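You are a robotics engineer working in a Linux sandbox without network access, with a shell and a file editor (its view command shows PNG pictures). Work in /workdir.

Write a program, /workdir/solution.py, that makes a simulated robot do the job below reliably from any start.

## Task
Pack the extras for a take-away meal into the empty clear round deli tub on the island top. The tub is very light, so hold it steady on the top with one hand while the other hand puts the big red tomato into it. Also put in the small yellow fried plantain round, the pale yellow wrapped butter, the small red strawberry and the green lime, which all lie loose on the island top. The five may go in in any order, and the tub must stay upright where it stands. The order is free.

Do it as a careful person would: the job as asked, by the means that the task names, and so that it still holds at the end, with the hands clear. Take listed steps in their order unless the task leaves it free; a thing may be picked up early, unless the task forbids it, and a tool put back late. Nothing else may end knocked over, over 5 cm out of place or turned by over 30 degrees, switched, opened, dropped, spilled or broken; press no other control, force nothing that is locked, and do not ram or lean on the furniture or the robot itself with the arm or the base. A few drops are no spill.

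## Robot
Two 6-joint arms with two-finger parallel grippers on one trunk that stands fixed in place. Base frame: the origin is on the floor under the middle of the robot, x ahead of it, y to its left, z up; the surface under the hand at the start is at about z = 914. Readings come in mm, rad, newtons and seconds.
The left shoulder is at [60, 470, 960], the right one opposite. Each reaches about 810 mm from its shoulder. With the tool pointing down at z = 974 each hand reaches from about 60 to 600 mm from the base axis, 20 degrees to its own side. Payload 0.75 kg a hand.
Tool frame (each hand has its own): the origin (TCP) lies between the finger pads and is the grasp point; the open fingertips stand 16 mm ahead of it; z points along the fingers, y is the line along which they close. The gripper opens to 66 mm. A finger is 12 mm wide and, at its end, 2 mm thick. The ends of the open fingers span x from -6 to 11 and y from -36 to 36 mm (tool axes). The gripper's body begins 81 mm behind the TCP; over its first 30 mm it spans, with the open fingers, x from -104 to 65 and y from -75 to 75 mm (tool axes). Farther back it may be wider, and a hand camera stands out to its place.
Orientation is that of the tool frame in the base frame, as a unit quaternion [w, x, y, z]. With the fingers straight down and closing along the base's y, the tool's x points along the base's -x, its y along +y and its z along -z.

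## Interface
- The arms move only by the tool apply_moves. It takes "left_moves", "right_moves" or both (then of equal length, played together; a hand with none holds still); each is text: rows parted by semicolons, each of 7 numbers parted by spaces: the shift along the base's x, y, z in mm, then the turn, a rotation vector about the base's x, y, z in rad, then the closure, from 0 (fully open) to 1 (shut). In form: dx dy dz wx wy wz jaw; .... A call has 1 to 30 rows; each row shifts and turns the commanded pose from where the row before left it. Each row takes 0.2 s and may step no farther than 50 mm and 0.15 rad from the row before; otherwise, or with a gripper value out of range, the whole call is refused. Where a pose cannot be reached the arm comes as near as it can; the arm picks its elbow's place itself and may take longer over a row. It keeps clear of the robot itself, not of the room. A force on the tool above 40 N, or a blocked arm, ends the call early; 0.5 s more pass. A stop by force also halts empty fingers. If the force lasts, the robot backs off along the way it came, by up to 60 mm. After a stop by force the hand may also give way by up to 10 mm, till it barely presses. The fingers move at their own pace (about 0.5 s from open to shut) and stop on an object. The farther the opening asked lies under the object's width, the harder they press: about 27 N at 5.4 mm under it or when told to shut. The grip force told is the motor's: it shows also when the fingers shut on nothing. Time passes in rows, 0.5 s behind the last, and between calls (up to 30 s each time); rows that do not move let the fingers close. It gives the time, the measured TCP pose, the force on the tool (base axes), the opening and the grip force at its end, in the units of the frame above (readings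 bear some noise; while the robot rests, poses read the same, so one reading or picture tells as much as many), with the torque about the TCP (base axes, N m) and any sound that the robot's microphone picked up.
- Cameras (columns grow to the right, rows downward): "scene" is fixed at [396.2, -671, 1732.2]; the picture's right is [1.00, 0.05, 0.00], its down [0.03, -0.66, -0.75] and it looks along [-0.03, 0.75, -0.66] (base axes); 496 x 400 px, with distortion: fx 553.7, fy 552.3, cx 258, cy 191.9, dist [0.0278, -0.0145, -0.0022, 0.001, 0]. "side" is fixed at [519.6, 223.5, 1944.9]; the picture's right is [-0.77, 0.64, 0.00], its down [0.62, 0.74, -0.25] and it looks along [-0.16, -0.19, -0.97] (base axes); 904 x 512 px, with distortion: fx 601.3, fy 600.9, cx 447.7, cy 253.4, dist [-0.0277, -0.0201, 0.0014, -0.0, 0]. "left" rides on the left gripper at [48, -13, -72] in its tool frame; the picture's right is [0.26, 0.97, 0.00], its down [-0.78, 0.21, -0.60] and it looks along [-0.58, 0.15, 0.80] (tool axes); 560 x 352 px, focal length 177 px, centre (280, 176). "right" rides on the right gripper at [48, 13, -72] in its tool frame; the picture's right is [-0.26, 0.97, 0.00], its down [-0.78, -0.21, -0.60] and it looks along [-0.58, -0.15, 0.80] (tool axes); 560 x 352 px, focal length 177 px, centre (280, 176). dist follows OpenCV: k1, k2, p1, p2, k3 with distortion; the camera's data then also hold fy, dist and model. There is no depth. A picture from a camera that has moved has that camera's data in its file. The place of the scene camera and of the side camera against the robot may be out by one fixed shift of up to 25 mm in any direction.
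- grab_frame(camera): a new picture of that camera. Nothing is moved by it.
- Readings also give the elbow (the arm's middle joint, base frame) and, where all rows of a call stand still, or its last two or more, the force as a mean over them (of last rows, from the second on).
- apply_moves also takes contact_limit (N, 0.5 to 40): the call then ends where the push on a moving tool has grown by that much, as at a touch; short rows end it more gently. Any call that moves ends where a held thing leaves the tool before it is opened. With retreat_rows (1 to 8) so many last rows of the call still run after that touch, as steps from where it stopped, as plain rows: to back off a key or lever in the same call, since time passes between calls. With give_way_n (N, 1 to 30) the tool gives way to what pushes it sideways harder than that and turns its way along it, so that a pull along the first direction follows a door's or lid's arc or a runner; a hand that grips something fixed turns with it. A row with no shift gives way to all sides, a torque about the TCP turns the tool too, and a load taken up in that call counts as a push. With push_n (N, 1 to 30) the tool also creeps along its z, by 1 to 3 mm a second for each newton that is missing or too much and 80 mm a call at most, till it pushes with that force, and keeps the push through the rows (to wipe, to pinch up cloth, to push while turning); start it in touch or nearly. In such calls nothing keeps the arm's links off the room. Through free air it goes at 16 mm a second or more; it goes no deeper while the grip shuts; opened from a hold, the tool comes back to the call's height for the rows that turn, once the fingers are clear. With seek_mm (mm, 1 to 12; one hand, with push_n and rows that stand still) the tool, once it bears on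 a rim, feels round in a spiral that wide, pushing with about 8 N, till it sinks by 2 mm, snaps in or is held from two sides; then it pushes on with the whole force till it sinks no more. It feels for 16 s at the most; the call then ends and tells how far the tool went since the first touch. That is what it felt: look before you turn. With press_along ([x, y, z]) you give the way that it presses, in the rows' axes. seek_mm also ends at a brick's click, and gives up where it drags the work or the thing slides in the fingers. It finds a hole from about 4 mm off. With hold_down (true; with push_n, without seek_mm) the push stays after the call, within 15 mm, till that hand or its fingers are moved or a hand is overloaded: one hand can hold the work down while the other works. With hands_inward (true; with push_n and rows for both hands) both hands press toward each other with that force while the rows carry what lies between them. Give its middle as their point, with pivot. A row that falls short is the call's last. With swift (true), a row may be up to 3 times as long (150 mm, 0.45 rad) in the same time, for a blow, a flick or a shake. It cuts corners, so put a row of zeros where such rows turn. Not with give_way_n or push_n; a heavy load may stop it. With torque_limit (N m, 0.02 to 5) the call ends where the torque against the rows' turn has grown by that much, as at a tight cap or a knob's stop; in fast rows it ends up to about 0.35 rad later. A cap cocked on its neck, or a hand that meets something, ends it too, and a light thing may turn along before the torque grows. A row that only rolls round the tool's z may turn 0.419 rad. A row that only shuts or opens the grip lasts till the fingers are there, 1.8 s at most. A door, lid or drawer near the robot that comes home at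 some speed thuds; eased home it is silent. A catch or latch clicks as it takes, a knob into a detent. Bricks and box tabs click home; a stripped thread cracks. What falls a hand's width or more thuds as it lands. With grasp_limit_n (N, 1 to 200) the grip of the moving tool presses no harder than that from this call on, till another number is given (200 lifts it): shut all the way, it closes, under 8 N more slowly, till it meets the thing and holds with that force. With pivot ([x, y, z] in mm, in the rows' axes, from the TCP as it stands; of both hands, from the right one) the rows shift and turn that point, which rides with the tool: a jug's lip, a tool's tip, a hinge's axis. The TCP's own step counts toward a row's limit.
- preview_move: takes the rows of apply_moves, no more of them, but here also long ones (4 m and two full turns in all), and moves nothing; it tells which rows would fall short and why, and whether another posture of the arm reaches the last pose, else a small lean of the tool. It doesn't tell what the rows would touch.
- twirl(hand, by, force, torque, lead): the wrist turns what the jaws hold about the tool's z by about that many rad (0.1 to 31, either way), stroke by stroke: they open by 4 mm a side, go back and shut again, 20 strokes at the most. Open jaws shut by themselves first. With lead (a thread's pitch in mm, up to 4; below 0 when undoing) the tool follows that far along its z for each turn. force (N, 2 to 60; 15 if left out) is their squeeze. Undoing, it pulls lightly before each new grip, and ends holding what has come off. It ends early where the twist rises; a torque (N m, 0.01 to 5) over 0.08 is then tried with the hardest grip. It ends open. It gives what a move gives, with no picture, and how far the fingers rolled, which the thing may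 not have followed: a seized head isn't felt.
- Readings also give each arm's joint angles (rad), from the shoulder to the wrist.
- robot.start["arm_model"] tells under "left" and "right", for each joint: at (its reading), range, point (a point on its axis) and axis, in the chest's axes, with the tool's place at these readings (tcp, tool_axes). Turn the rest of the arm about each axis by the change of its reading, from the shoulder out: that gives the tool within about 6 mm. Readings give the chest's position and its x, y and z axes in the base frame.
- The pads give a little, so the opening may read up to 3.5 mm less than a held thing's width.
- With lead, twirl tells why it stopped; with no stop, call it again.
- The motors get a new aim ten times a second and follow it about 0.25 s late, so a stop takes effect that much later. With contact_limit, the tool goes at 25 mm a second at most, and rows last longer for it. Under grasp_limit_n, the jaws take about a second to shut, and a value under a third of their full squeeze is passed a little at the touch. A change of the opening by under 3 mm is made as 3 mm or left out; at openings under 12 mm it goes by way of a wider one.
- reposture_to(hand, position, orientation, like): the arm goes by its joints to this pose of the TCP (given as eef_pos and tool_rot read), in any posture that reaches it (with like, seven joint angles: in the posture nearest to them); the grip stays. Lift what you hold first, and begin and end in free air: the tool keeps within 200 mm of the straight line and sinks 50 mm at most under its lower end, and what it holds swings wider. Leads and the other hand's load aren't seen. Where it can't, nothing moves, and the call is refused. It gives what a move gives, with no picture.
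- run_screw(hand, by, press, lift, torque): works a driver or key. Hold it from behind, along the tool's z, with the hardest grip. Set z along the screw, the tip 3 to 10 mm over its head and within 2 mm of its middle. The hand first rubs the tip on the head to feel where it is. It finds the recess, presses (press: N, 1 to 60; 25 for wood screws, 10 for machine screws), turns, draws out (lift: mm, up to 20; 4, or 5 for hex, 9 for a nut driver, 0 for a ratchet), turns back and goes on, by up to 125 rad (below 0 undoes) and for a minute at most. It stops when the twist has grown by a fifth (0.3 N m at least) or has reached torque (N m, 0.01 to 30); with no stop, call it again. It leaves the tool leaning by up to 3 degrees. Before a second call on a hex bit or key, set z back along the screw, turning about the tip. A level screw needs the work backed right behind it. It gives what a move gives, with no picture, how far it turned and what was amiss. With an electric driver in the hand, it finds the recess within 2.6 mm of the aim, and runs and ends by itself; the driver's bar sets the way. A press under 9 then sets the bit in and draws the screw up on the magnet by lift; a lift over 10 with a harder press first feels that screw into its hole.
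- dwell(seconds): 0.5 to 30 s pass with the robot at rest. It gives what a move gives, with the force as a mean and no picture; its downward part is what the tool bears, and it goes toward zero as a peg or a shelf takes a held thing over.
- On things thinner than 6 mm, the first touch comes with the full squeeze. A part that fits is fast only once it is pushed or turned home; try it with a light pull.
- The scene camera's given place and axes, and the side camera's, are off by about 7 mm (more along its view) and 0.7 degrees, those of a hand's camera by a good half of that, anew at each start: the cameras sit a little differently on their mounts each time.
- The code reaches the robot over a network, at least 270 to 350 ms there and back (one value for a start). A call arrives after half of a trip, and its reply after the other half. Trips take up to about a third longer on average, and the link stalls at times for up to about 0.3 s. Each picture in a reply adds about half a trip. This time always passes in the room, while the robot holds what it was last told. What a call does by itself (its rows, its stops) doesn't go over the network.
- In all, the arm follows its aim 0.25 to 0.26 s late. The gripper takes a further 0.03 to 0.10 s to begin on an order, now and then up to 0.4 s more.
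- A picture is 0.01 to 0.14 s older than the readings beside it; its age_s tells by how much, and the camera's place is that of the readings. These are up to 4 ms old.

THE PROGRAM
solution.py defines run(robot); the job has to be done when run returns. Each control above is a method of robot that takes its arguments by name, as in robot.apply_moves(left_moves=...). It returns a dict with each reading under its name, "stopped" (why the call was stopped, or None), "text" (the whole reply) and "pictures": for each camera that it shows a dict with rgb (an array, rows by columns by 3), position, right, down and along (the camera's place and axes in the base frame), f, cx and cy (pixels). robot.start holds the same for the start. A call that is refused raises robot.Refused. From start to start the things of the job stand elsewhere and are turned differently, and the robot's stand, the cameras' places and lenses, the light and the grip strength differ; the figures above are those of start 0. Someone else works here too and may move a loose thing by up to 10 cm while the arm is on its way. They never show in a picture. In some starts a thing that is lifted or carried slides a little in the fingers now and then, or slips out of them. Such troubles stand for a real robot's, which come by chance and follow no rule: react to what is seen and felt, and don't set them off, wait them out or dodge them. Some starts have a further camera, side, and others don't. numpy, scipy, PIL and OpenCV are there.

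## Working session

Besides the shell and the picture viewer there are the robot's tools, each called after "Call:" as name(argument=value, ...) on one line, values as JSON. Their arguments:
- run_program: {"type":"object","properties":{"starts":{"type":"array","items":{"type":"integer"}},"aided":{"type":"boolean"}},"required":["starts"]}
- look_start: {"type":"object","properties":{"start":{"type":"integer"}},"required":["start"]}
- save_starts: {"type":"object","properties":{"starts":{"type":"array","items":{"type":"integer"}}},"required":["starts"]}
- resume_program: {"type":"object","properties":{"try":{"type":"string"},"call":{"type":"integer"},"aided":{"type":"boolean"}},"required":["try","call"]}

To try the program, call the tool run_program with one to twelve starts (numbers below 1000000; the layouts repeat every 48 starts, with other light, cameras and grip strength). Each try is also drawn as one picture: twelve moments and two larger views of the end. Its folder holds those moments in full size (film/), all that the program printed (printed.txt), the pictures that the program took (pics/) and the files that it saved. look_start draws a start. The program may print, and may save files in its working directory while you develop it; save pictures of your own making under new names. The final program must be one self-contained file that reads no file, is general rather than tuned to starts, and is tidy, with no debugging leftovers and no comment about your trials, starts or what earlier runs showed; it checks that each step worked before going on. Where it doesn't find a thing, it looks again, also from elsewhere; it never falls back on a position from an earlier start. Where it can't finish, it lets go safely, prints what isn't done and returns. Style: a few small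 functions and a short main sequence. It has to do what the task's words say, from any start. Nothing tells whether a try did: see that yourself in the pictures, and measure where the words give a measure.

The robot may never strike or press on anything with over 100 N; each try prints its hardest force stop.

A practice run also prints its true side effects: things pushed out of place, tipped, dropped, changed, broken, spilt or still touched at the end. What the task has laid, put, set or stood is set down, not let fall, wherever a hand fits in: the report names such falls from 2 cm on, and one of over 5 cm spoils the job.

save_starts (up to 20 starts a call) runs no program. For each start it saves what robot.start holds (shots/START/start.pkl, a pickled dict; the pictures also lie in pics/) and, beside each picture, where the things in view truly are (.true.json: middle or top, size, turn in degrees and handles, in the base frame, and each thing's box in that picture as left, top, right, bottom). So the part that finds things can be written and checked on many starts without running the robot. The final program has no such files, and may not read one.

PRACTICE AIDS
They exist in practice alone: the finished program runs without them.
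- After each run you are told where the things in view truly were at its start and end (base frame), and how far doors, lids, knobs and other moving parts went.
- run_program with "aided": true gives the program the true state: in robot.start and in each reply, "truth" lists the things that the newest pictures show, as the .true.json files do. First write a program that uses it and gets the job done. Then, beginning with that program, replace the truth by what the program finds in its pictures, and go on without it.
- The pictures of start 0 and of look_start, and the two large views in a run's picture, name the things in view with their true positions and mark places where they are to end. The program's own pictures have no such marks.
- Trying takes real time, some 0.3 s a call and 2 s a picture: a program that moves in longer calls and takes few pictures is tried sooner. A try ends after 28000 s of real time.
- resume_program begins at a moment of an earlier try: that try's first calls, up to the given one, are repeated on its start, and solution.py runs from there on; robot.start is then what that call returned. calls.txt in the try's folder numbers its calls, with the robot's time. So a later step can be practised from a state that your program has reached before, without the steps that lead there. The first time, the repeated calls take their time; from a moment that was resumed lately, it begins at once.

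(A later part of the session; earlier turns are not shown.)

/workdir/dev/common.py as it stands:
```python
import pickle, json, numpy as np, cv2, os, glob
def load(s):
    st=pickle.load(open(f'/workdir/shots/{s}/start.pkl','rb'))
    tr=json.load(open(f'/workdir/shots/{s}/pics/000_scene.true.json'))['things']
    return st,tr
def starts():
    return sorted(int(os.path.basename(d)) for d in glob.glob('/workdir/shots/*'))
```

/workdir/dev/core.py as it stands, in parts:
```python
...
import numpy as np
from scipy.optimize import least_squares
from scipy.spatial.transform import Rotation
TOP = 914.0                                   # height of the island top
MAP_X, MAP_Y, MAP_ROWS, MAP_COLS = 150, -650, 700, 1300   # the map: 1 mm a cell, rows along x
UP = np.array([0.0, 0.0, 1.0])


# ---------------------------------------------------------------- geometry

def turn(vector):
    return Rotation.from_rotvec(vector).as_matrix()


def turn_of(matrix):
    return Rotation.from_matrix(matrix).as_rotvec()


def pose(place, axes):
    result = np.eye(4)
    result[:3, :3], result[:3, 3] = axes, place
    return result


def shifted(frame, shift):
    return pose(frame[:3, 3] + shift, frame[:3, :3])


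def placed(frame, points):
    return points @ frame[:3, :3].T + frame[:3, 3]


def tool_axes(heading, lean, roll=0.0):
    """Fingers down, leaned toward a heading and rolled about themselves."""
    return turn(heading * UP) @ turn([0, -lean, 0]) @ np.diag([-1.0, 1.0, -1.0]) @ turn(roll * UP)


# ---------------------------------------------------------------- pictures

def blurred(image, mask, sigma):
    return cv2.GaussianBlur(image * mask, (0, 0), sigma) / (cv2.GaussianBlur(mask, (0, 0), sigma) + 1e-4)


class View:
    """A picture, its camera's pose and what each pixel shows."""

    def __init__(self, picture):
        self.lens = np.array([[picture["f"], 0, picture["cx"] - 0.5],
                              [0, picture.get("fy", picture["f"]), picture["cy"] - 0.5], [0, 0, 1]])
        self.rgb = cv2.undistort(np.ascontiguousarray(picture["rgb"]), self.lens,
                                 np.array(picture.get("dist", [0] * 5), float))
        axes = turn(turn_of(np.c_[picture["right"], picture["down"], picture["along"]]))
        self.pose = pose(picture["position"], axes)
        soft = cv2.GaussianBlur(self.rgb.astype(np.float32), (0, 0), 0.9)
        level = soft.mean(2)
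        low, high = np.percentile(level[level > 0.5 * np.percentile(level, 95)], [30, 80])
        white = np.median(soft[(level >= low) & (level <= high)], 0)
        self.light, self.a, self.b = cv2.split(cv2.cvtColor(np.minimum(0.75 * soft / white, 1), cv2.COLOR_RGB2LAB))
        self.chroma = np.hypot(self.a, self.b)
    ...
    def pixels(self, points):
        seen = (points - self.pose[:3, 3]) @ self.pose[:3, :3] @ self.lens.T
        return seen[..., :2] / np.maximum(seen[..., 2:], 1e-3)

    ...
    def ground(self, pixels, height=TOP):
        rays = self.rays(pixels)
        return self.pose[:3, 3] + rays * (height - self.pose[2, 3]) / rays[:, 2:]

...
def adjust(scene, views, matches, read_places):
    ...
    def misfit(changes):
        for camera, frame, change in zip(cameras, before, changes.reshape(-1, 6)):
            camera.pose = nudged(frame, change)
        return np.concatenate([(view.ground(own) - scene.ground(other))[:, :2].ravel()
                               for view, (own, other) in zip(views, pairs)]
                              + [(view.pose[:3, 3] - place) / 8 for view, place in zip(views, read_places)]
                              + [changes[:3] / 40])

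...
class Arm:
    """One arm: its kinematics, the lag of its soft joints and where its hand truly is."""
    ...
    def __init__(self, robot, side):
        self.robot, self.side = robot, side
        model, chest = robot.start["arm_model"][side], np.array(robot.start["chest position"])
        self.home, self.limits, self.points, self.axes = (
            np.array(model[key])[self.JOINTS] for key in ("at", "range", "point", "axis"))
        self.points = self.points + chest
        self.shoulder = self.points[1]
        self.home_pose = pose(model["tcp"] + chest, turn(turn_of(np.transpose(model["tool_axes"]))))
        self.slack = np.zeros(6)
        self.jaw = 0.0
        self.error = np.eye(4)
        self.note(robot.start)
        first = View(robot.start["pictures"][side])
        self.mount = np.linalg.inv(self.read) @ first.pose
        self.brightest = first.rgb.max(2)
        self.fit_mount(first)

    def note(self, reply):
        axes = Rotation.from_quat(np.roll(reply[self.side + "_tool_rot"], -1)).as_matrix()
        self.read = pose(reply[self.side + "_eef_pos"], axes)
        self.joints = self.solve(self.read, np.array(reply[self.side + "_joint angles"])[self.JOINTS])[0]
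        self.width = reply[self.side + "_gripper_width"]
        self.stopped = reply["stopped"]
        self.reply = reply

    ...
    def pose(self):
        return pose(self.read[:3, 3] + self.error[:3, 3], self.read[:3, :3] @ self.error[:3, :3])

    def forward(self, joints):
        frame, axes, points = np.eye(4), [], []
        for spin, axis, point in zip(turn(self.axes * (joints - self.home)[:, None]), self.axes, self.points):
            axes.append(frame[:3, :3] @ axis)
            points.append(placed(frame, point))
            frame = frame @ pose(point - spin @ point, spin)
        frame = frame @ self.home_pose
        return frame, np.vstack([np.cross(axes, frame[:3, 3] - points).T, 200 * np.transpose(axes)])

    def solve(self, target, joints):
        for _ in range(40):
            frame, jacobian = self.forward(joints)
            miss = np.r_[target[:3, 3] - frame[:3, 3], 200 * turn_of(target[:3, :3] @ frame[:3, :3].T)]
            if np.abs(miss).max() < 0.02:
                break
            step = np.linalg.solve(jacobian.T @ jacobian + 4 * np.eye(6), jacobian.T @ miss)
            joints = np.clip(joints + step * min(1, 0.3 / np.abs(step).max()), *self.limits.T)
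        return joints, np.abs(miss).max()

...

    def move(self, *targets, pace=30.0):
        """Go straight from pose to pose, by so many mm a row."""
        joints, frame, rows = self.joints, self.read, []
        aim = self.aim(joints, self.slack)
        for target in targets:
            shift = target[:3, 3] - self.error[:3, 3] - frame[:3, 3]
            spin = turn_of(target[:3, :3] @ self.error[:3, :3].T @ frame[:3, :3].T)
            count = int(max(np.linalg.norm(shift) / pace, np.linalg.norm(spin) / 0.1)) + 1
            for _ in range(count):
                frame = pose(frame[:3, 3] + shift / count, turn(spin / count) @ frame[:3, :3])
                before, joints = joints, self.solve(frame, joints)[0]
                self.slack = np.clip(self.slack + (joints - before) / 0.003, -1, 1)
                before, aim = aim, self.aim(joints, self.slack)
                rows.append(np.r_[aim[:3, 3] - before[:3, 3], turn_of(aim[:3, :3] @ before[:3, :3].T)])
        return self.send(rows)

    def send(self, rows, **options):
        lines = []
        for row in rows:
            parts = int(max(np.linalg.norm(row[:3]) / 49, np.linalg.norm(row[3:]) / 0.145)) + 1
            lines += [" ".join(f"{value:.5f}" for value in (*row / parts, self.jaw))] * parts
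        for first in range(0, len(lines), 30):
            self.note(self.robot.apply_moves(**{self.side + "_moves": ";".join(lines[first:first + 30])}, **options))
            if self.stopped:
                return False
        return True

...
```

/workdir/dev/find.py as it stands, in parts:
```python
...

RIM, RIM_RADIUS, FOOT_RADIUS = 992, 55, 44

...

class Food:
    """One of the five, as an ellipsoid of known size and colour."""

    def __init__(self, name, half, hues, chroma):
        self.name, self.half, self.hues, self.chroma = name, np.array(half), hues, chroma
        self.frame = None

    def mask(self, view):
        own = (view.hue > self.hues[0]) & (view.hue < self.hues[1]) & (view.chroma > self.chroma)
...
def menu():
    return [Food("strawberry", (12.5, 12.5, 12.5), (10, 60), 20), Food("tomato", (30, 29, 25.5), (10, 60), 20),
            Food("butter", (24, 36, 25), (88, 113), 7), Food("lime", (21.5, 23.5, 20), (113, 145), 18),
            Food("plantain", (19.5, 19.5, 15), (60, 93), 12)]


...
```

View /tmp/m.png

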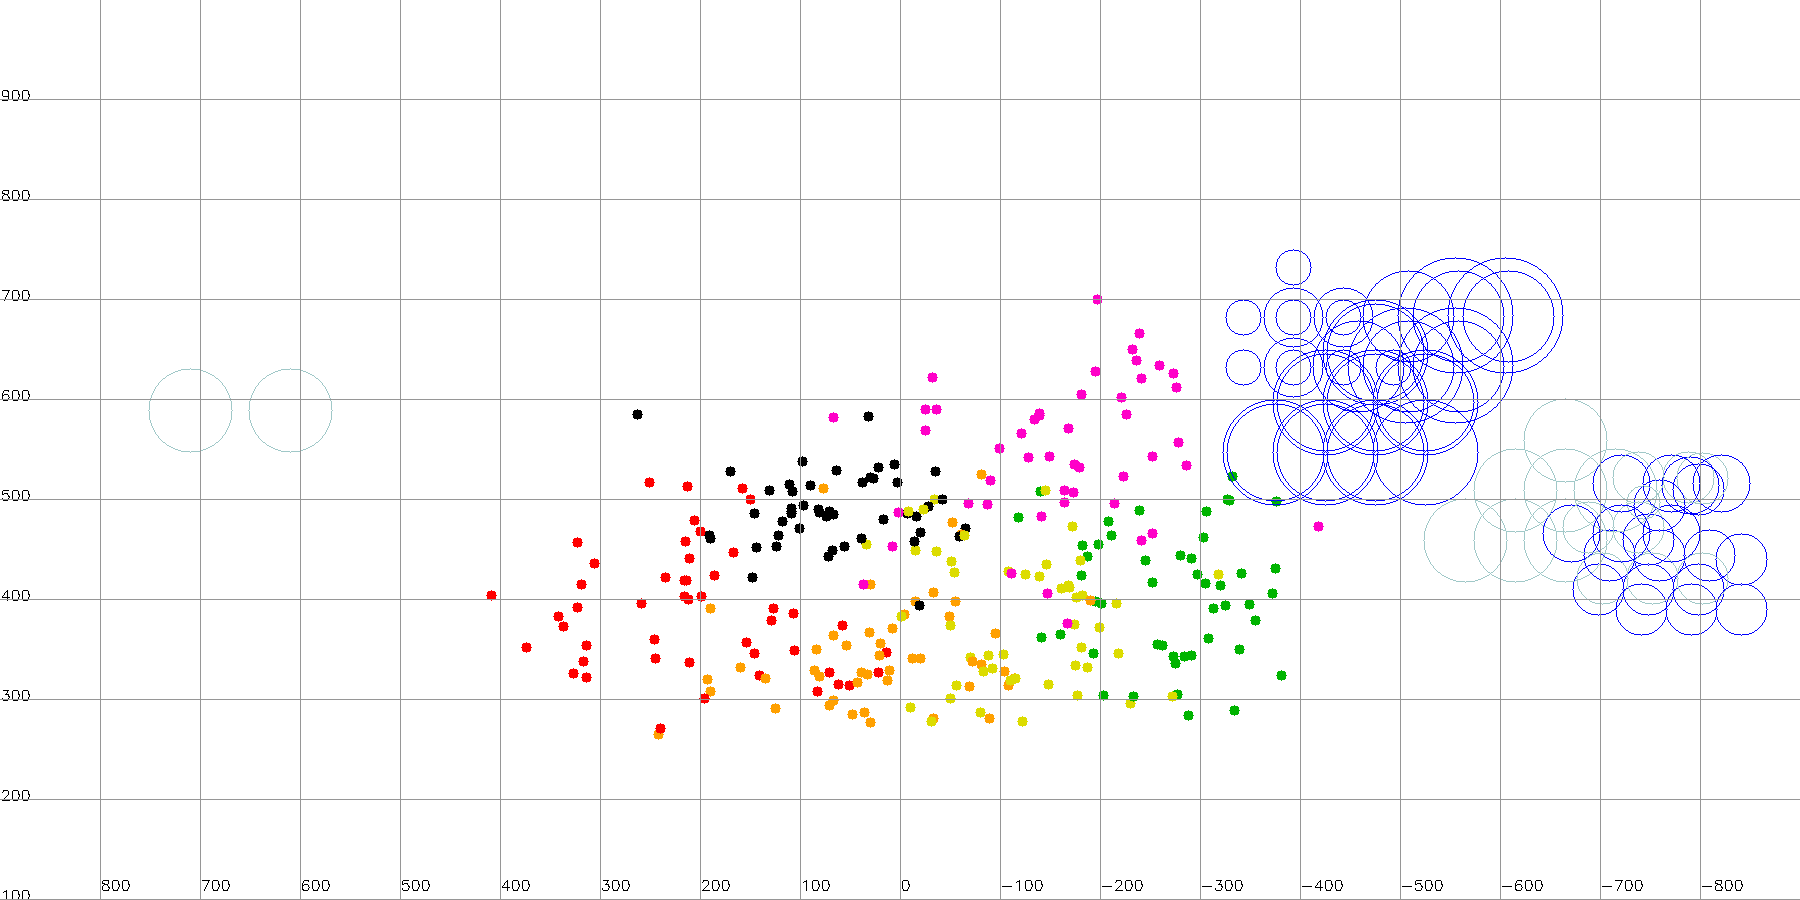

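```bash
cd /workdir/dev; python3 - <<'E'
s=open('core.py').read()
old=s[s.index('def pose(place'):s.index('# ---------------------------------------------------------------- pictures')]
new='''def pose(place, axes):
    result = np.zeros(np.shape(axes)[:-2] + (4, 4))
    result[..., :3, :3], result[..., :3, 3], result[..., 3, 3] = axes, place, 1
    return result


def raised(frame, height):
    return pose(frame[..., :3, 3] + np.multiply.outer(height, UP), frame[..., :3, :3])


def placed(frame, points):
    return points @ np.swapaxes(frame[..., :3, :3], -1, -2) + frame[..., None, :3, 3]


def tool_axes(angles):
    """Fingers down, yawed by the third angle and leaned toward x and y by the first two."""
    angles = np.asarray(angles, float)
    return turn(angles[..., [1, 0, 2]] * [1, -1, 0]) @ turn(angles * UP) * [-1, 1, -1]


def tool_angles(axes):
    lean = axes[:2, 2] / np.sinc(np.arccos(np.clip(-axes[2, 2], -1, 1)) / np.pi)
    side = turn([-lean[1], lean[0], 0]) @ axes[:, 1]
    return np.r_[lean, np.arctan2(-side[0], side[1])]


def circle(count):
    angles = 2 * np.pi * np.arange(count) / count
    return np.c_[np.cos(angles), np.sin(angles)]


def search(cost, low, high):
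    """The values between these bounds with the least cost, and that cost."""
    random, low, high = np.random.default_rng(0), np.array(low, float), np.array(high, float)
    tries = random.uniform(low, high, (8, 300, len(low)))
    costs = np.concatenate([cost(batch) for batch in tries])
    best, least = np.vstack(tries)[costs.argsort()[:24]], np.sort(costs)[:24]
    for spread in np.geomspace(0.08, 0.004, 24):
        tries = np.clip(best + spread * (high - low) * random.normal(size=(10, *best.shape)), low, high)
        costs = np.vstack([cost(np.vstack(tries)).reshape(10, -1), least])
        best, least = np.concatenate([tries, best[None]])[costs.argmin(0), np.arange(24)], costs.min(0)
    return best[least.argmin()], least.min()


'''
s=s.replace(old,new)
s=s.replace("points.append(placed(frame, point))","points.append(frame[:3, :3] @ point + frame[:3, 3])")
s=s.replace("(view.ground(own) - scene.ground(other))[:, :2].ravel()","(view.pixels(scene.ground(other)) - own).ravel()")
old=s[s.index('    def move(self'):s.index('    def send(self')]
new='''    def strain(self, frames):
        """How far poses lie beyond the arm's reach or its wrist's easy range; 0 within them."""
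        wrist = frames[:, :3, 3] - WRIST * frames[:, :3, 2] - self.shoulder
        span = np.linalg.norm(wrist, axis=1)
        side = np.cross(UP, wrist) / np.hypot(*wrist.T[:2])[:, None]
        forearm = (turn(side * np.arccos(np.minimum(span / 606, 1))[:, None]) @ wrist[..., None])[..., 0] / span[:, None]
        hinge = np.cross(forearm, frames[:, :3, 2])
        bend = np.arccos(np.clip((forearm * frames[:, :3, 2]).sum(1), -1, 1))
        twist = np.arctan2((hinge * np.cross(forearm, side)).sum(1), (hinge * side).sum(1))
        roll = np.arctan2((hinge * frames[:, :3, 0]).sum(1), (hinge * frames[:, :3, 1]).sum(1))
        beyond = np.maximum([0.35 - bend, bend - 2.1, np.abs(twist) - 1.3, np.abs(roll) - 2.8], 0)
        return np.maximum(span - REACH, 0) + np.maximum(220 - span, 0) + 100 * beyond.sum(0)

    def within_reach(self, frame):
        """The pose, leaned away from the shoulder as far as the arm's length asks."""
        out = frame[:3, 3] - self.shoulder
        span, spin = np.linalg.norm(out), np.cross(frame[:3, 2], out)
        allowed = np.arccos(np.clip((span ** 2 + WRIST ** 2 - (REACH + 4) ** 2) / (2 * WRIST * span), -1, 1))
        excess = max(np.arccos(frame[:3, 2] @ out / span) - allowed, 0)
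        return pose(frame[:3, 3], turn(excess * spin / np.linalg.norm(spin)) @ frame[:3, :3])

    def path(self, start, end, pace):
        ends = np.array([np.r_[frame[:3, 3], tool_angles(frame[:3, :3])] for frame in (start, end)])
        change = ends[1] - ends[0]
        steps = np.linspace(*ends, 2 + int(max(np.linalg.norm(change[:3]) / pace, np.linalg.norm(change[3:]) / 0.1)))
        return [self.within_reach(frame) for frame in pose(steps[1:, :3], tool_axes(steps[1:, 3:]))]

    def move(self, *targets, pace=30.0, **options):
        """Go straight from pose to pose, by so many mm a row."""
        joints, rows = self.joints, []
        aim = self.aim(joints, self.slack)
        for start, end in zip((self.pose,) + targets, targets):
            for frame in self.path(start, end, pace):
                reading = pose(frame[:3, 3] - self.error[:3, 3], frame[:3, :3] @ self.error[:3, :3].T)
                before, joints = joints, self.solve(reading, joints)
                self.slack = np.clip(self.slack + (joints - before) / 0.003, -1, 1)
                before, aim = aim, self.aim(joints, self.slack)
                rows.append(np.r_[aim[:3, 3] - before[:3, 3], turn_of(aim[:3, :3] @ before[:3, :3].T)])
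        return self.send(rows, **options)

'''
s=s.replace(old,new)
s=s.replace("return joints, np.abs(miss).max()","return joints").replace('[self.JOINTS])[0]','[self.JOINTS])')
s=s.replace("UP = np.array([0.0, 0.0, 1.0])\n","UP = np.array([0.0, 0.0, 1.0])\nREACH, WRIST = 592, 200                       # shoulder to wrist at the most, wrist to TCP\nFLOOR, RIM = TOP + 4, TOP + 78                # the tub\nFOOT_RADIUS, RIM_RADIUS = 44, 55\n")
s=s.replace("        self.error = np.eye(4)\n","        self.error = np.eye(4)\n        self.outward = np.sign(self.shoulder[1])\n        self.load = None\n")
open('core.py','w').write(s)
s=open('find.py').read()
s=s[:s.index("RIM, RIM_RADIUS")]+s[s.index("class Food"):]
open('find.py','w').write(s)
E
cat > plan.py <<'E'


# ---------------------------------------------------------------- planning

BODY = np.array([[[-30, -75, -98], [30, 75, -68]], [[-30, -30, -240], [30, 30, -98]],
                 [[-104, -30, -131], [-30, 30, -90]], [[30, -35, -88], [65, 35, -62]]])   # boxes in tool axes
SHUT_FINGERS = np.array([[[-12, -12, -5], [12, 12, 16]], [[-20, -23, -30], [19, 23, -5]], [[-28, -28, -68], [28, 28, -30]]])


def edges(box):
    lines = [np.linspace(low, high, 2 + (high - low) // 8) for low, high in box.T]
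    points = np.stack(np.meshgrid(*lines), -1).reshape(-1, 3)
    return points[((points == box[0]) | (points == box[1])).sum(1) > 1]


def hand_points(width):
    """Points along the edges of the hand at this opening, in tool axes."""
    back = np.arange(0, 70, 4)
    fingers = [np.c_[x, side * (width / 2 + y), 16 - back] for side in (-1, 1)
               for y in (0 * back, np.minimum(2 + 0.45 * back, 25))
               for x in (np.maximum(-4 - 0.35 * back, -27), 0 * back, np.maximum(7 + 0.26 * back, 0.8 * back - 22).clip(0, 28))]
    return np.vstack(fingers + [edges(box) for box in BODY])


def skin(food, frame):
    """Points all over a food that lies at this frame."""
    up = np.linspace(-1, 1, 160)
    around = 2.4 * np.arange(160)
    return placed(frame, np.c_[np.c_[np.cos(around), np.sin(around)] * np.sqrt(1 - up ** 2)[:, None], up] * food.half)


def relief(tub, foods):
    """For each map cell, the height of what stands there."""
    x, y = np.ogrid[MAP_X:MAP_X + MAP_ROWS, MAP_Y:MAP_Y + MAP_COLS]
    heights = np.interp(np.hypot(x - tub[0], y - tub[1]), [FOOT_RADIUS - 1, RIM_RADIUS - 2, RIM_RADIUS + 2, RIM_RADIUS + 2.1],
                        [FLOOR, RIM, RIM, TOP])
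    for food in foods:
        form = food.frame[:3, :3] / food.half ** 2 @ food.frame[:3, :3].T
        dx, dy = x - food.frame[0, 3], y - food.frame[1, 3]
        slant = form[2, 0] * dx + form[2, 1] * dy
        bulge = slant ** 2 - form[2, 2] * (form[0, 0] * dx ** 2 + 2 * form[0, 1] * dx * dy + form[1, 1] * dy ** 2 - 1)
        heights = np.maximum(heights, (bulge > 0) * (food.frame[2, 3] + (np.sqrt(np.abs(bulge)) - slant) / form[2, 2]))
    return np.float32(heights)


def widened(heights, margin):
    return cv2.dilate(heights, cv2.getStructuringElement(cv2.MORPH_ELLIPSE, (2 * margin + 1, 2 * margin + 1)))


def sunk(frames, points, heights):
    """For each pose, how deep the points that ride with it lie under the relief."""
    x, y, z = np.moveaxis(placed(frames, points), -1, 0)
    return (heights[np.int32(x - MAP_X + 0.5).clip(0, MAP_ROWS - 1), np.int32(y - MAP_Y + 0.5).clip(0, MAP_COLS - 1)] - z).max(-1)


def crowding(frames, points, holds):
    """How deep the points at these poses, or on their way down to them, reach into the room of the holding hand."""
    boxes = np.vstack([BODY + [[-14], [14]], SHUT_FINGERS + [[-3], [3]]])
    points = np.concatenate([placed(np.linalg.inv(holds) @ raised(frames, height), points[start::3])
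                             for start, height in enumerate((0, 25, 60))], axis=1).T
    inside = [np.minimum(points.T - low, high - points.T).min(-1).max(-1) for low, high in boxes]
    return np.maximum(np.max(inside, axis=0), 0)


def awkwardness(arm, frames, rise):
    """The cost of poses from which the hand has to rise so far."""
    yaw = np.abs(np.arctan2(-frames[:, 0, 1], frames[:, 1, 1]))
    return (5 * (arm.strain(frames) + arm.strain(raised(frames, rise))) + 200 * np.maximum(yaw - 2.7, 0)
            + 0.7 * yaw + 12 * (1 + frames[:, 2, 2]))


def plan_grasp(arm, food, heights):
    """A pose with the food just behind the fingertips, and its cost."""
    points, heights = hand_points(66), np.maximum(widened(heights, 7), TOP + 2)

    def frames(values):
        axes = tool_axes(values)
        return pose(food.frame[:3, 3] - axes @ IN_HAND, axes)

    def cost(values):
        tool = frames(values)
        width = 2 * np.linalg.norm(tool[:, :3, 1] @ food.frame[:3, :3] * food.half, axis=1)
        return (awkwardness(arm, tool, 15) + 5 * np.maximum(sunk(tool, points, heights), 0)
                + 2 * (width - 2 * food.half[0]) * (food.half[1] > 1.1 * food.half[0]) + 30 * np.abs(tool[:, 2, 1]))

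    values, least = search(cost, [-0.3, -1, -2.7], [1, 1, 2.7])
    return frames(values), least


class Lowering:
    """Rates the ways of lowering a held food into the tub; the lower it is let go, the better."""

    LOW, HIGH = [-0.6, -1, -2.7, -40, -40], [1, 1, 2.7, 40, 40]   # leans, yaw and the place in the tub

    def __init__(self, arm, food, grip, tub, heights):
        self.arm, self.food, self.grip, self.tub = arm, food, grip, tub
        self.load, self.hand = skin(food, grip), hand_points(2 * np.linalg.norm(grip[1, :3] * food.half) + 5)
        self.heights, self.wide = heights, widened(heights, 2)

    def frames(self, values):
        """Poses as low as they go, and the gaps that are then left under the food."""
        axes = tool_axes(values[:, :3])
        tool = pose(np.c_[self.tub + values[:, 3:5], np.zeros(len(values))] - axes @ self.grip[:3, 3], axes)
        resting = sunk(tool, self.load, self.heights)
        height = np.maximum(resting + 2, sunk(tool, self.hand, self.wide) + 1)
        return raised(tool, height), height - resting

    def cost(self, values, holds=None):
        tool, gap = self.frames(values)
        cost = (tool @ self.grip)[:, 2, 3] - FLOOR + 0.5 * gap + awkwardness(self.arm, tool, 20)
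        cost += -0.15 * np.hypot(*values.T[3:5])
        if holds is not None:
            cost += 5 * crowding(tool, np.vstack([self.hand, self.load]), holds)
        return cost

    def best(self, hold=None):
        values, least = search(lambda values: self.cost(values, hold), self.LOW, self.HIGH)
        tool, gap = self.frames(values[None])
        return tool[0], gap[0], least


def pinches(tub, values):
    """Poses that pinch the tub's wall, by bearing, lean along the wall, and side of the camera."""
    bearing, lean, flip = values.T
    outward = np.c_[np.cos(bearing), np.sin(bearing), 0 * bearing]
    along, up = np.cross(UP, outward), 0.99 * UP + 0.14 * outward
    ahead = np.sin(lean)[:, None] * along - np.cos(lean)[:, None] * up
    closing = np.cross(along, up) * np.where(flip > 0, -1, 1)[:, None] * np.where(lean > 0, -1, 1)[:, None]
    tip = np.r_[tub, RIM] + (RIM_RADIUS - 1.5) * outward - (3 + 7 * np.cos(lean) ** 2)[:, None] * up + 12 * np.sin(lean)[:, None] * along
    return pose(tip - 16 * ahead, np.stack([np.cross(closing, ahead), closing, ahead], -1))


def plan_hold(holder, lowering):
    """A pinch of the wall that leaves the other hand room to lower its food, and the cost of both."""
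    body = np.vstack([edges(box) for box in BODY])
    heights = widened(lowering.heights, 6)

    def cost(values):
        holds = pinches(lowering.tub, values[:, 5:])
        return (lowering.cost(values, holds) + awkwardness(holder, holds, 0) + 5 * np.maximum(sunk(holds, body, heights) + 4, 0))

    values, least = search(cost, lowering.LOW + [-np.pi, -1.05, -1], lowering.HIGH + [np.pi, 1.05, 0.5])
    return pinches(lowering.tub, values[None, 5:])[0], least, values
E
sed -i 's/^FOOT_RADIUS, RIM_RADIUS = 44, 55/&\nIN_HAND = np.array([1.5, 0, 6])                # where a food is held, in tool axes/' core.py
cat > p1.py <<'E'
exec(open('core.py').read()+open('find.py').read()+open('plan.py').read())
from common import load
import sys,time
np.set_printoptions(precision=2,suppress=True,linewidth=200)
class R: pass
def setup(s):
    st,tr=load(s); r=R(); r.start=st
    arms=[Arm(r,'left'),Arm(r,'right')]
    foods=menu()
    import json,glob
    T={}
    for fn in glob.glob(f'/workdir/shots/{s}/pics/*.true.json'):
        for t in json.load(open(fn))['things']: T[t['name']]=t
    for f in foods:
        t=[t for n,t in T.items() if f.name in n][0]
        f.frame=pose([*t['centre'][:2],TOP+f.half[2]],turn(np.radians(t['yaw']+90)*UP))
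    return arms,foods,np.array(T['empty deli tub']['centre'][:2])
if __name__=='__main__':
  for s in map(int,sys.argv[1:]):
    arms,foods,tub=setup(s)
    print('start',s,[int(np.linalg.norm(tub-a.shoulder[:2])) for a in arms])
    for f in foods:
        H=relief(tub,[o for o in foods if o is not f]); opts=[]
        for a in arms:
            t0=time.time(); g,gc=plan_grasp(a,f,H); t1=time.time()
            grip=np.linalg.inv(g)@f.frame if gc<40 else pose(IN_HAND,tool_axes([0,0,np.pi/2]))
            low=Lowering(a,f,grip,tub,H)
            if f.name=='tomato':
                hold,c,vals=plan_hold(arms[a is arms[0]],low); print('      hold',c,vals,tool_angles(hold[:3,:3]),arms[a is arms[0]].strain(hold[None]))
                tool,gap,c=low.best(hold)
            else: tool,gap,c=low.best()
            fr=tool@grip
            print('  %-10s %-5s grasp %5.1f'%(f.name,a.side,gc),tool_angles(g[:3,:3]),'put %5.1f gap %4.1f'%(c,gap),tool_angles(tool[:3,:3]),np.round(fr[:3,3]-[*tub,TOP]),'%.1f %.1f'%(t1-t0,time.time()-t1))
            opts.append((c+(5 if gc>40 else 0),raised(fr,-gap)))
        f.frame=min(opts,key=lambda o:o[0])[1]
E
python3 p1.py 8 15 7
```

```text
start 8 [629, 683]
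  strawberry left  grasp 1425.0 [ 0.8  -0.98 -0.89] put  30.5 gap 13.1 [ 0.26 -0.42  2.09] [ 13. -26.  29.] 0.1 0.1
  strawberry right grasp   4.5 [0.3  0.1  0.33] put  70.1 gap  2.0 [ 0.42  0.75 -0.17] [-1. 40. 75.] 0.1 0.1
      hold 82.20819789767616 [ 0.49 -0.41 -1.24 10.54 21.73 -0.63  0.76 -0.96] [0.36 0.68 0.88] [0.]
  tomato     left  grasp   0.0 [ 0.04 -0.    0.  ] put  76.5 gap  2.2 [ 0.38 -0.46 -1.47] [15. 18. 80.] 0.2 5.8
      hold 82.08734311167842 [  0.43   0.51   1.3   11.15 -23.47   0.44  -0.7   -0.07] [ 0.19 -0.69 -1.08] [0.]
  tomato     right grasp   6.0 [0.5  0.84 1.04] put  76.8 gap  2.0 [0.34 0.5  1.01] [-13. -20.  81.] 0.1 5.8
  butter     left  grasp  59.5 [ 0.63 -0.87 -0.99] put  83.2 gap  2.0 [ 0.1  -0.73 -0.14] [-40.  40.  91.] 0.1 0.1
  butter     right grasp   0.7 [-0.04 -0.05  0.93] put  84.9 gap  2.0 [0.17 0.87 0.4 ] [ 27. -39.  90.] 0.1 0.2
  lime       left  grasp 827.6 [ 0.63 -1.   -1.01] put  71.7 gap  4.5 [ 0.23 -0.36  0.1 ] [-25. -15.  77.] 0.2 0.2
  lime       right grasp   0.0 [ 0.04 -0.    0.  ] put  75.0 gap  2.3 [0.51 0.35 0.47] [-29.  -9.  80.] 0.1 0.2
  plantain   left  grasp   1.1 [ 0.26 -0.2  -0.66] put  80.9 gap  2.0 [ 0.3  -0.09  0.45] [-39.  39.  91.] 0.1 0.2
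  plantain   right grasp   0.0 [-0.   -0.   -0.01] put  85.9 gap  2.0 [0.19 0.5  0.45] [-40. -40.  95.] 0.1 0.2
start 15 [534, 717]
  strawberry left  grasp 742.0 [ 0.71 -1.   -0.57] put  13.0 gap  2.0 [-0.26 -0.11  0.36] [-19.  -8.  18.] 0.1 0.1
  strawberry right grasp   0.3 [-0.05  0.02 -0.38] put  77.5 gap  2.0 [0.41 0.55 0.77] [-34. -24.  84.] 0.1 0.1
      hold 80.90738075964575 [ 0.02 -0.38  0.7  23.11  4.88  2.98 -0.96 -0.53] [0.25 0.93 1.48] [0.]
  tomato     left  grasp   0.0 [ 0.04 -0.    0.  ] put  74.6 gap  2.0 [ 0.11 -0.39  0.7 ] [23.  1. 80.] 0.1 5.8
      hold 84.37560660700889 [  0.74   0.48   0.61 -18.45 -16.43   1.89   0.63   0.29] [-0.56 -0.32  0.28] [0.]
  tomato     right grasp   0.6 [0.22 0.08 0.36] put  82.1 gap  2.0 [0.66 0.6  0.72] [-21. -14.  84.] 0.1 5.8
  butter     left  grasp   4.1 [ 0.42 -0.64 -1.  ] put  82.8 gap  2.1 [-0.09 -0.13  1.06] [-29. -14.  90.] 0.1 0.1
  butter     right grasp   0.7 [-0.02  0.02 -1.  ] put  86.9 gap  2.0 [ 0.37  0.61 -0.12] [-40. -40.  95.] 0.1 0.2
  lime       left  grasp  22.5 [ 0.55 -0.89 -1.02] put  80.4 gap  2.0 [ 0.17 -0.16 -1.15] [-15.  33.  88.] 0.1 0.1
  lime       right grasp   0.0 [ 0.04 -0.    0.  ] put  93.0 gap  2.0 [0.93 0.6  1.3 ] [-39.  35.  97.] 0.1 0.1
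  plantain   left  grasp   0.0 [ 0.06  0.   -0.  ] put  83.8 gap  2.0 [-0.07 -0.37  1.43] [40. 40. 93.] 0.1 0.1
  plantain   right grasp   0.0 [-0.   -0.   -0.01] put  90.1 gap  2.0 [ 0.48  0.71 -0.24] [ 40. -40.  97.] 0.1 0.1
start 7 [689, 639]
  strawberry left  grasp 1638.9 [ 0.79 -0.96 -0.94] put  70.7 gap  3.1 [ 0.76 -0.55  0.81] [ 22. -33.  74.] 0.1 0.1
  strawberry right grasp   4.8 [ 0.92 -0.05 -0.05] put  39.0 gap 18.6 [ 0.32  0.42 -0.81] [15. 19. 35.] 0.1 0.1
      hold 85.01835979168358 [ 0.52 -0.38 -0.9  -8.52 22.6  -0.36  1.03 -1.  ] [0.29 1.   1.13] [0.]
  tomato     left  grasp   0.0 [ 0. -0.  0.] put  77.4 gap  2.9 [ 0.31 -0.58 -0.98] [-16.  17.  80.] 0.1 5.6
      hold 82.93022960001869 [  0.22   0.62   1.73  19.55 -14.15   3.06   0.82   0.06] [ 0.04 -0.83  1.42] [0.]
  tomato     right grasp   1.0 [0.31 0.14 0.42] put  75.7 gap  2.3 [0.19 0.52 1.35] [ -1. -23.  79.] 0.1 5.5
  butter     left  grasp  24.4 [ 0.6  -0.65  2.7 ] put  85.3 gap  2.0 [ 0.56 -0.3   0.45] [-19.  35.  92.] 0.1 0.2
  butter     right grasp   0.1 [ 0.02 -0.   -0.13] put  84.5 gap  2.0 [0.56 0.39 1.57] [-36.  36.  91.] 0.1 0.1
  lime       left  grasp 1547.6 [ 0.63 -1.   -1.01] put  87.4 gap  2.0 [ 0.67 -0.34 -0.14] [19. 34. 93.] 0.1 0.2
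  lime       right grasp   0.0 [ 0.04 -0.    0.  ] put  84.2 gap  2.0 [0.32 0.65 1.22] [30. 18. 89.] 0.1 0.2
  plantain   left  grasp   1.6 [ 0.27 -0.3  -0.83] put  88.2 gap  2.0 [ 0.73 -0.43 -1.65] [-40. -40.  95.] 0.1 0.1
  plantain   right grasp   0.0 [ 0.04 -0.    0.  ] put  83.9 gap  2.0 [ 0.26  0.29 -0.28] [-40. -40.  94.] 0.1 0.1
```

```bash
cd /workdir/dev; python3 - <<'E'
s=open('core.py').read()
old=s[s.index('def search('):s.index('# ---------------------------------------------------------------- pictures')]
new='''def search(cost, low, high):
    """The values between these bounds with the least cost, and that cost."""
    found = differential_evolution(lambda values: cost(values.T), list(zip(low, high)), "rand1bin", maxiter=150, popsize=20, tol=0,
                                   atol=0.2, recombination=0.9, seed=0, polish=False, updating="deferred", vectorized=True)
    return found.x, found.fun


'''
open('core_de.py','w').write(s.replace(old,new).replace('import least_squares','import differential_evolution, least_squares'))
s=open('plan.py').read()
s=s.replace('''    LOW, HIGH = [-0.6, -1, -2.7, -40, -40], [1, 1, 2.7, 40, 40]   # leans, yaw and the place in the tub
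''','''    LOW, HIGH = [-0.6, -1, -2.7, -1, -1], [1, 1, 2.7, 1, 1]   # leans, yaw and the place in the tub
''')
s=s.replace('''        tool = pose(np.c_[self.tub + values[:, 3:5], np.zeros(len(values))]''','''        place = values[:, 3:5] / np.maximum(np.hypot(*values.T[3:5]), 1)[:, None] * (RIM_RADIUS - 2 - self.food.half[0])
        tool = pose(np.c_[self.tub + place, np.zeros(len(values))]''')
s=s.replace("cost += -0.15 * np.hypot(*values.T[3:5])","cost += 8 * np.abs(np.hypot(*values.T[3:5]) - 0.9)")
old=s[s.index("    points = np.concatenate([placed(np.linalg.inv(holds)"):s.index("def awkwardness")]
new='''    x, y, z = np.concatenate([placed(np.float32(np.linalg.inv(holds) @ raised(frames, height)), np.float32(points[start::3]))
                              for start, height in enumerate((0, 25, 60))], axis=1).T.copy()
    inside = [np.minimum(np.minimum(half[0] - np.abs(x - middle[0]), half[1] - np.abs(y - middle[1])), half[2] - np.abs(z - middle[2])).max(0)
              for middle, half in zip(np.float32(boxes.mean(1)), np.float32(np.ptp(boxes, axis=1) / 2))]
    return np.maximum(inside, 0).sum(0)


'''
s=s.replace(old,new)
open('plan.py','w').write(s)
E
sed -i "s/open('core.py')/open(__import__('os').environ.get('CORE','core.py'))/" p1.py
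python3 p1.py 8 15 | grep -v 'grasp *[0-9]\{3\}'; CORE=core_de.py python3 p1.py 8 15| grep -v 'grasp *[0-9]\{3\}'
```

```text
start 8 [629, 683]
  strawberry right grasp   4.5 [0.3  0.1  0.33] put  77.1 gap  2.0 [ 0.52  0.79 -0.72] [31. 25. 74.] 0.1 0.2
      hold 87.8986741358616 [ 0.29 -0.41 -1.35  0.08  1.   -0.36  0.93 -0.66] [0.24 0.91 1.14] [0.]
  tomato     left  grasp   0.0 [ 0.04 -0.    0.  ] put  78.6 gap  2.0 [ 0.33 -0.34 -0.81] [-16.  17.  79.] 0.1 0.7
      hold 88.94225115946281 [ 0.61  0.38  0.55 -0.88 -0.46  0.26 -0.94 -0.05] [ 0.15 -0.94 -1.24] [0.]
  tomato     right grasp   6.0 [0.5  0.84 1.04] put  84.8 gap  5.7 [0.3  0.66 1.31] [  3. -23.  81.] 0.1 0.7
  butter     left  grasp  59.5 [ 0.63 -0.87 -0.99] put 105.5 gap  2.0 [ 0.59 -0.38 -0.14] [ 16. -24. 105.] 0.1 0.2
  butter     right grasp   0.7 [-0.04 -0.05  0.93] put  99.0 gap  2.0 [0.23 0.7  0.78] [  6. -28.  97.] 0.1 0.2
  lime       right grasp   0.0 [ 0.04 -0.    0.  ] put 117.0 gap  2.0 [0.54 0.41 1.81] [-30.  -9. 115.] 0.1 0.1
  plantain   left  grasp   1.1 [ 0.26 -0.2  -0.66] put 108.4 gap  2.0 [ 0.54 -0.11 -1.06] [-31. -12. 108.] 0.1 0.2
  plantain   right grasp   0.0 [-0.  0. -0.] put 108.1 gap  2.0 [ 0.47  0.45 -0.51] [-32. -11. 107.] 0.1 0.1
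start 15 [534, 717]
  strawberry right grasp   0.3 [-0.05  0.02 -0.38] put  84.2 gap  2.1 [0.47 0.51 0.82] [-29. -29.  83.] 0.1 0.1
      hold 84.50568624251414 [ 0.18 -0.47 -2.    0.97  0.2  -0.78  0.92 -0.71] [0.58 0.72 0.72] [0.]
  tomato     left  grasp   0.0 [ 0.04 -0.    0.  ] put  79.4 gap  2.5 [ 0.02 -0.36  1.  ] [18. 14. 79.] 0.2 0.7
      hold 91.37178852493017 [ 0.37  0.87  1.43  0.97 -0.34  0.63 -0.86 -0.99] [ 0.42 -0.76 -0.88] [0.]
  tomato     right grasp   0.6 [0.22 0.08 0.36] put  85.2 gap  3.2 [0.57 0.61 1.14] [ 12. -19.  82.] 0.1 0.7
  butter     left  grasp   4.1 [ 0.42 -0.64 -1.  ] put  92.6 gap  2.0 [ 0.42  0.26 -2.04] [-24. -16.  92.] 0.1 0.2
  butter     right grasp   0.7 [-0.02  0.02 -1.  ] put  96.9 gap  2.0 [ 0.22  0.8  -1.56] [-25. -14.  94.] 0.1 0.2
  lime       left  grasp  22.5 [ 0.55 -0.89 -1.02] put 106.6 gap  2.0 [ 0.16 -0.18 -0.94] [ 18. -26. 108.] 0.1 0.1
  lime       right grasp   0.0 [ 0.04 -0.    0.  ] put 111.3 gap  2.0 [0.3  0.9  0.56] [ 19. -25. 108.] 0.1 0.2
  plantain   left  grasp   0.0 [0.06 0.   0.02] put 101.1 gap  2.0 [ 0.45 -0.28  0.81] [-16.  30. 101.] 0.1 0.2
  plantain   right grasp   0.0 [-0.   -0.   -0.01] put 108.1 gap  2.0 [0.75 0.72 1.62] [-17.  29. 103.] 0.1 0.1
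start 8 [629, 683]Traceback (most recent call last):
    return self._mapfunc(func, iterable)
           ~~~~~~~~~~~~~^^^^^^^^^^^^^^^^
    return np.atleast_1d(func(x.T))
                         ~~~~^^^^^
    return self.f(x, *self.args)
           ~~~~~~^^^^^^^^^^^^^^^
TypeError: search.<locals>.<lambda>() takes 1 positional argument but 9 were given

The above exception was the direct cause of the following exception:

Traceback (most recent call last):
TypeError: The map-like callable must be of the form f(func, iterable)

The above exception was the direct cause of the following exception:

Traceback (most recent call last):
  File "/workdir/dev/p1.py", line 25, in <module>
    t0=time.time(); g,gc=plan_grasp(a,f,H); t1=time.time()
                         ~~~~~~~~~~^^^^^^^
  File "<string>", line 538, in plan_grasp
  File "<string>", line 58, in search
RuntimeError: The map-like callable must be of the form f(func, iterable), returning a sequence of numbers the same length as 'iterable'
```

```bash
cd /workdir/dev; sed -i 's/"rand1bin", maxiter/strategy="rand1bin", maxiter/' core_de.py; sed -i 's/ - FLOOR + 0.5 \* gap + / - FLOOR + /' plan.py; cat > p2.py <<'E'
exec(open('p1.py').read().split("if __name__")[0])
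arms,foods,tub=setup(8)
a=arms[1]
for name,z in (('strawberry',6),('tomato',6),('tomato',12)):
  f=[f for f in foods if f.name==name][0]
  for D in (560,600,640,680,720):
    tub=a.shoulder[:2]+D*np.array([.66,.75])
    H=relief(tub,[])
    low=Lowering(a,f,pose([1.5,0,z],np.eye(3)),tub,H)
    t0=time.time(); tool,gap,c=low.best(); dt=time.time()-t0
    V=np.random.uniform(low.LOW,low.HIGH,(40,2000,5)); C=np.concatenate([low.cost(v) for v in V]); v=np.vstack(V)[C.argmin()]
    print(name,D,'%.1f gap %.1f %.1fs'%(c,gap,dt),tool_angles(tool[:3,:3]),(tool@low.grip)[:3,3]-[*tub,TOP],'brute %.1f'%C.min(),v)
E
python3 p2.py; CORE=core_de.py python3 p2.py
```

```text
strawberry 560 19.0 gap 2.0 0.1s [-0.14  0.18 -0.25] [-10.77  11.97  18.48] brute 20.6 [-0.04  0.15 -1.63 -0.05  0.29]
strawberry 600 19.9 gap 2.0 0.1s [ 0.13  0.26 -1.97] [ 7.98 16.31 18.38] brute 26.1 [ 0.3   0.15 -1.32  0.46  0.24]
strawberry 640 33.5 gap 16.2 0.1s [ 0.2   0.52 -1.94] [ 9.47 26.16 32.6 ] brute 43.1 [ 0.43  0.36 -1.78  0.46  0.36]
strawberry 680 53.9 gap 35.5 0.1s [ 0.35  0.72 -1.95] [13.75 28.57 51.9 ] brute 62.0 [ 0.63  0.49 -1.31  0.49  0.52]
strawberry 720 74.6 gap 54.2 0.2s [0.7  0.67 0.97] [25.75  1.99 70.68] brute 75.0 [0.68 0.7  0.95 0.6  0.16]
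tomato 560 55.6 gap 26.7 0.2s [ 0.26 -0.04  0.01] [12.41 -1.65 56.33] brute 57.9 [0.09 0.28 1.35 0.21 0.43]
tomato 600 56.2 gap 27.0 0.1s [0.18 0.32 1.04] [ 7.45 13.29 56.78] brute 58.8 [0.35 0.28 0.75 0.62 0.45]
tomato 640 60.5 gap 15.9 0.1s [0.37 0.42 0.93] [13.59 15.18 61.92] brute 68.7 [0.59 0.24 0.4  0.48 0.25]
tomato 680 68.4 gap 22.8 0.1s [0.52 0.55 0.75] [12.97 16.53 68.46] brute 73.7 [0.66 0.46 0.74 0.72 0.35]
tomato 720 80.7 gap 31.8 0.1s [0.47 0.62 0.96] [-11.02 -17.53  80.56] brute 79.2 [0.59 0.8  0.95 0.54 0.67]
tomato 560 49.5 gap 21.8 0.1s [0.29 0.13 0.43] [15.76  7.17 51.44] brute 52.7 [0.21 0.17 0.97 0.4  0.26]
tomato 600 49.8 gap 4.7 0.1s [0.36 0.15 0.38] [18.01  7.34 52.17] brute 52.4 [0.34 0.19 0.37 0.71 0.34]
tomato 640 55.2 gap 6.9 0.1s [0.3  0.46 0.99] [11.26 17.31 56.7 ] brute 60.1 [0.36 0.41 0.86 0.42 0.45]
tomato 680 64.7 gap 32.7 0.1s [0.54 0.49 0.78] [13.63 10.86 63.93] brute 67.4 [0.6  0.47 0.57 0.69 0.68]
tomato 720 76.9 gap 41.3 0.2s [0.49 0.78 0.89] [-0.15 15.45 73.69] brute 79.0 [0.57 0.75 0.85 0.07 0.48]
strawberry 560 18.6 gap 2.0 0.3s [-0.2   0.21 -0.72] [-13.85  14.49  18.4 ] brute 20.3 [-0.18  0.27 -1.03 -0.26  0.37]
strawberry 600 19.3 gap 2.0 0.3s [ 0.1   0.29 -1.89] [ 6.94 20.   18.36] brute 26.3 [0.22 0.22 2.43 0.26 0.28]
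strawberry 640 32.7 gap 15.4 0.4s [ 0.22  0.49 -2.  ] [10.25 26.06 31.88] brute 44.8 [ 0.24  0.5  -0.92  0.22  0.59]
strawberry 680 54.3 gap 35.8 0.4s [ 0.41  0.66 -1.94] [15.48 25.18 52.17] brute 61.6 [ 0.41  0.71 -2.06  0.4   0.66]
strawberry 720 73.7 gap 53.0 0.4s [0.74 0.66 0.87] [23.33  7.67 69.37] brute 77.3 [ 0.54  0.97 -0.86  0.43  0.58]
tomato 560 55.5 gap 24.9 0.4s [0.17 0.   0.25] [ 7.01 -0.18 54.39] brute 58.1 [-0.08  0.23  1.82 -0.17  0.39]
tomato 600 55.7 gap 27.0 0.4s [0.3  0.2  0.61] [13.19  9.2  56.86] brute 60.6 [0.27 0.21 1.16 0.5  0.29]
tomato 640 60.4 gap 13.7 0.3s [0.42 0.37 0.72] [15.56 13.66 62.09] brute 66.2 [0.64 0.3  0.53 0.84 0.31]
tomato 680 68.1 gap 29.0 0.3s [0.54 0.53 0.78] [14.16 14.68 68.18] brute 72.5 [0.58 0.59 0.75 0.55 0.67]
tomato 720 78.0 gap 40.9 0.3s [0.65 0.74 0.85] [13.63 14.84 75.84] brute 80.6 [0.66 0.76 0.84 0.63 0.89]
tomato 560 48.2 gap 18.9 0.4s [0.23 0.07 0.35] [11.66  3.67 48.63] brute 51.6 [0.23 0.16 1.06 0.47 0.23]
tomato 600 49.2 gap 9.0 0.4s [0.3  0.22 0.63] [15.14 11.48 51.38] brute 55.5 [0.15 0.34 1.26 0.28 0.78]
tomato 640 54.9 gap 5.4 0.4s [0.39 0.38 0.76] [14.66 14.22 56.52] brute 59.2 [0.35 0.42 1.09 0.63 0.69]
tomato 680 63.7 gap 14.4 0.4s [0.46 0.58 0.91] [13.12 16.81 63.69] brute 66.4 [0.42 0.66 0.99 0.43 0.81]
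tomato 720 73.9 gap 36.1 0.4s [0.64 0.71 0.85] [14.66 14.36 72.16] brute 76.8 [0.54 0.78 0.93 0.26 0.69]
```

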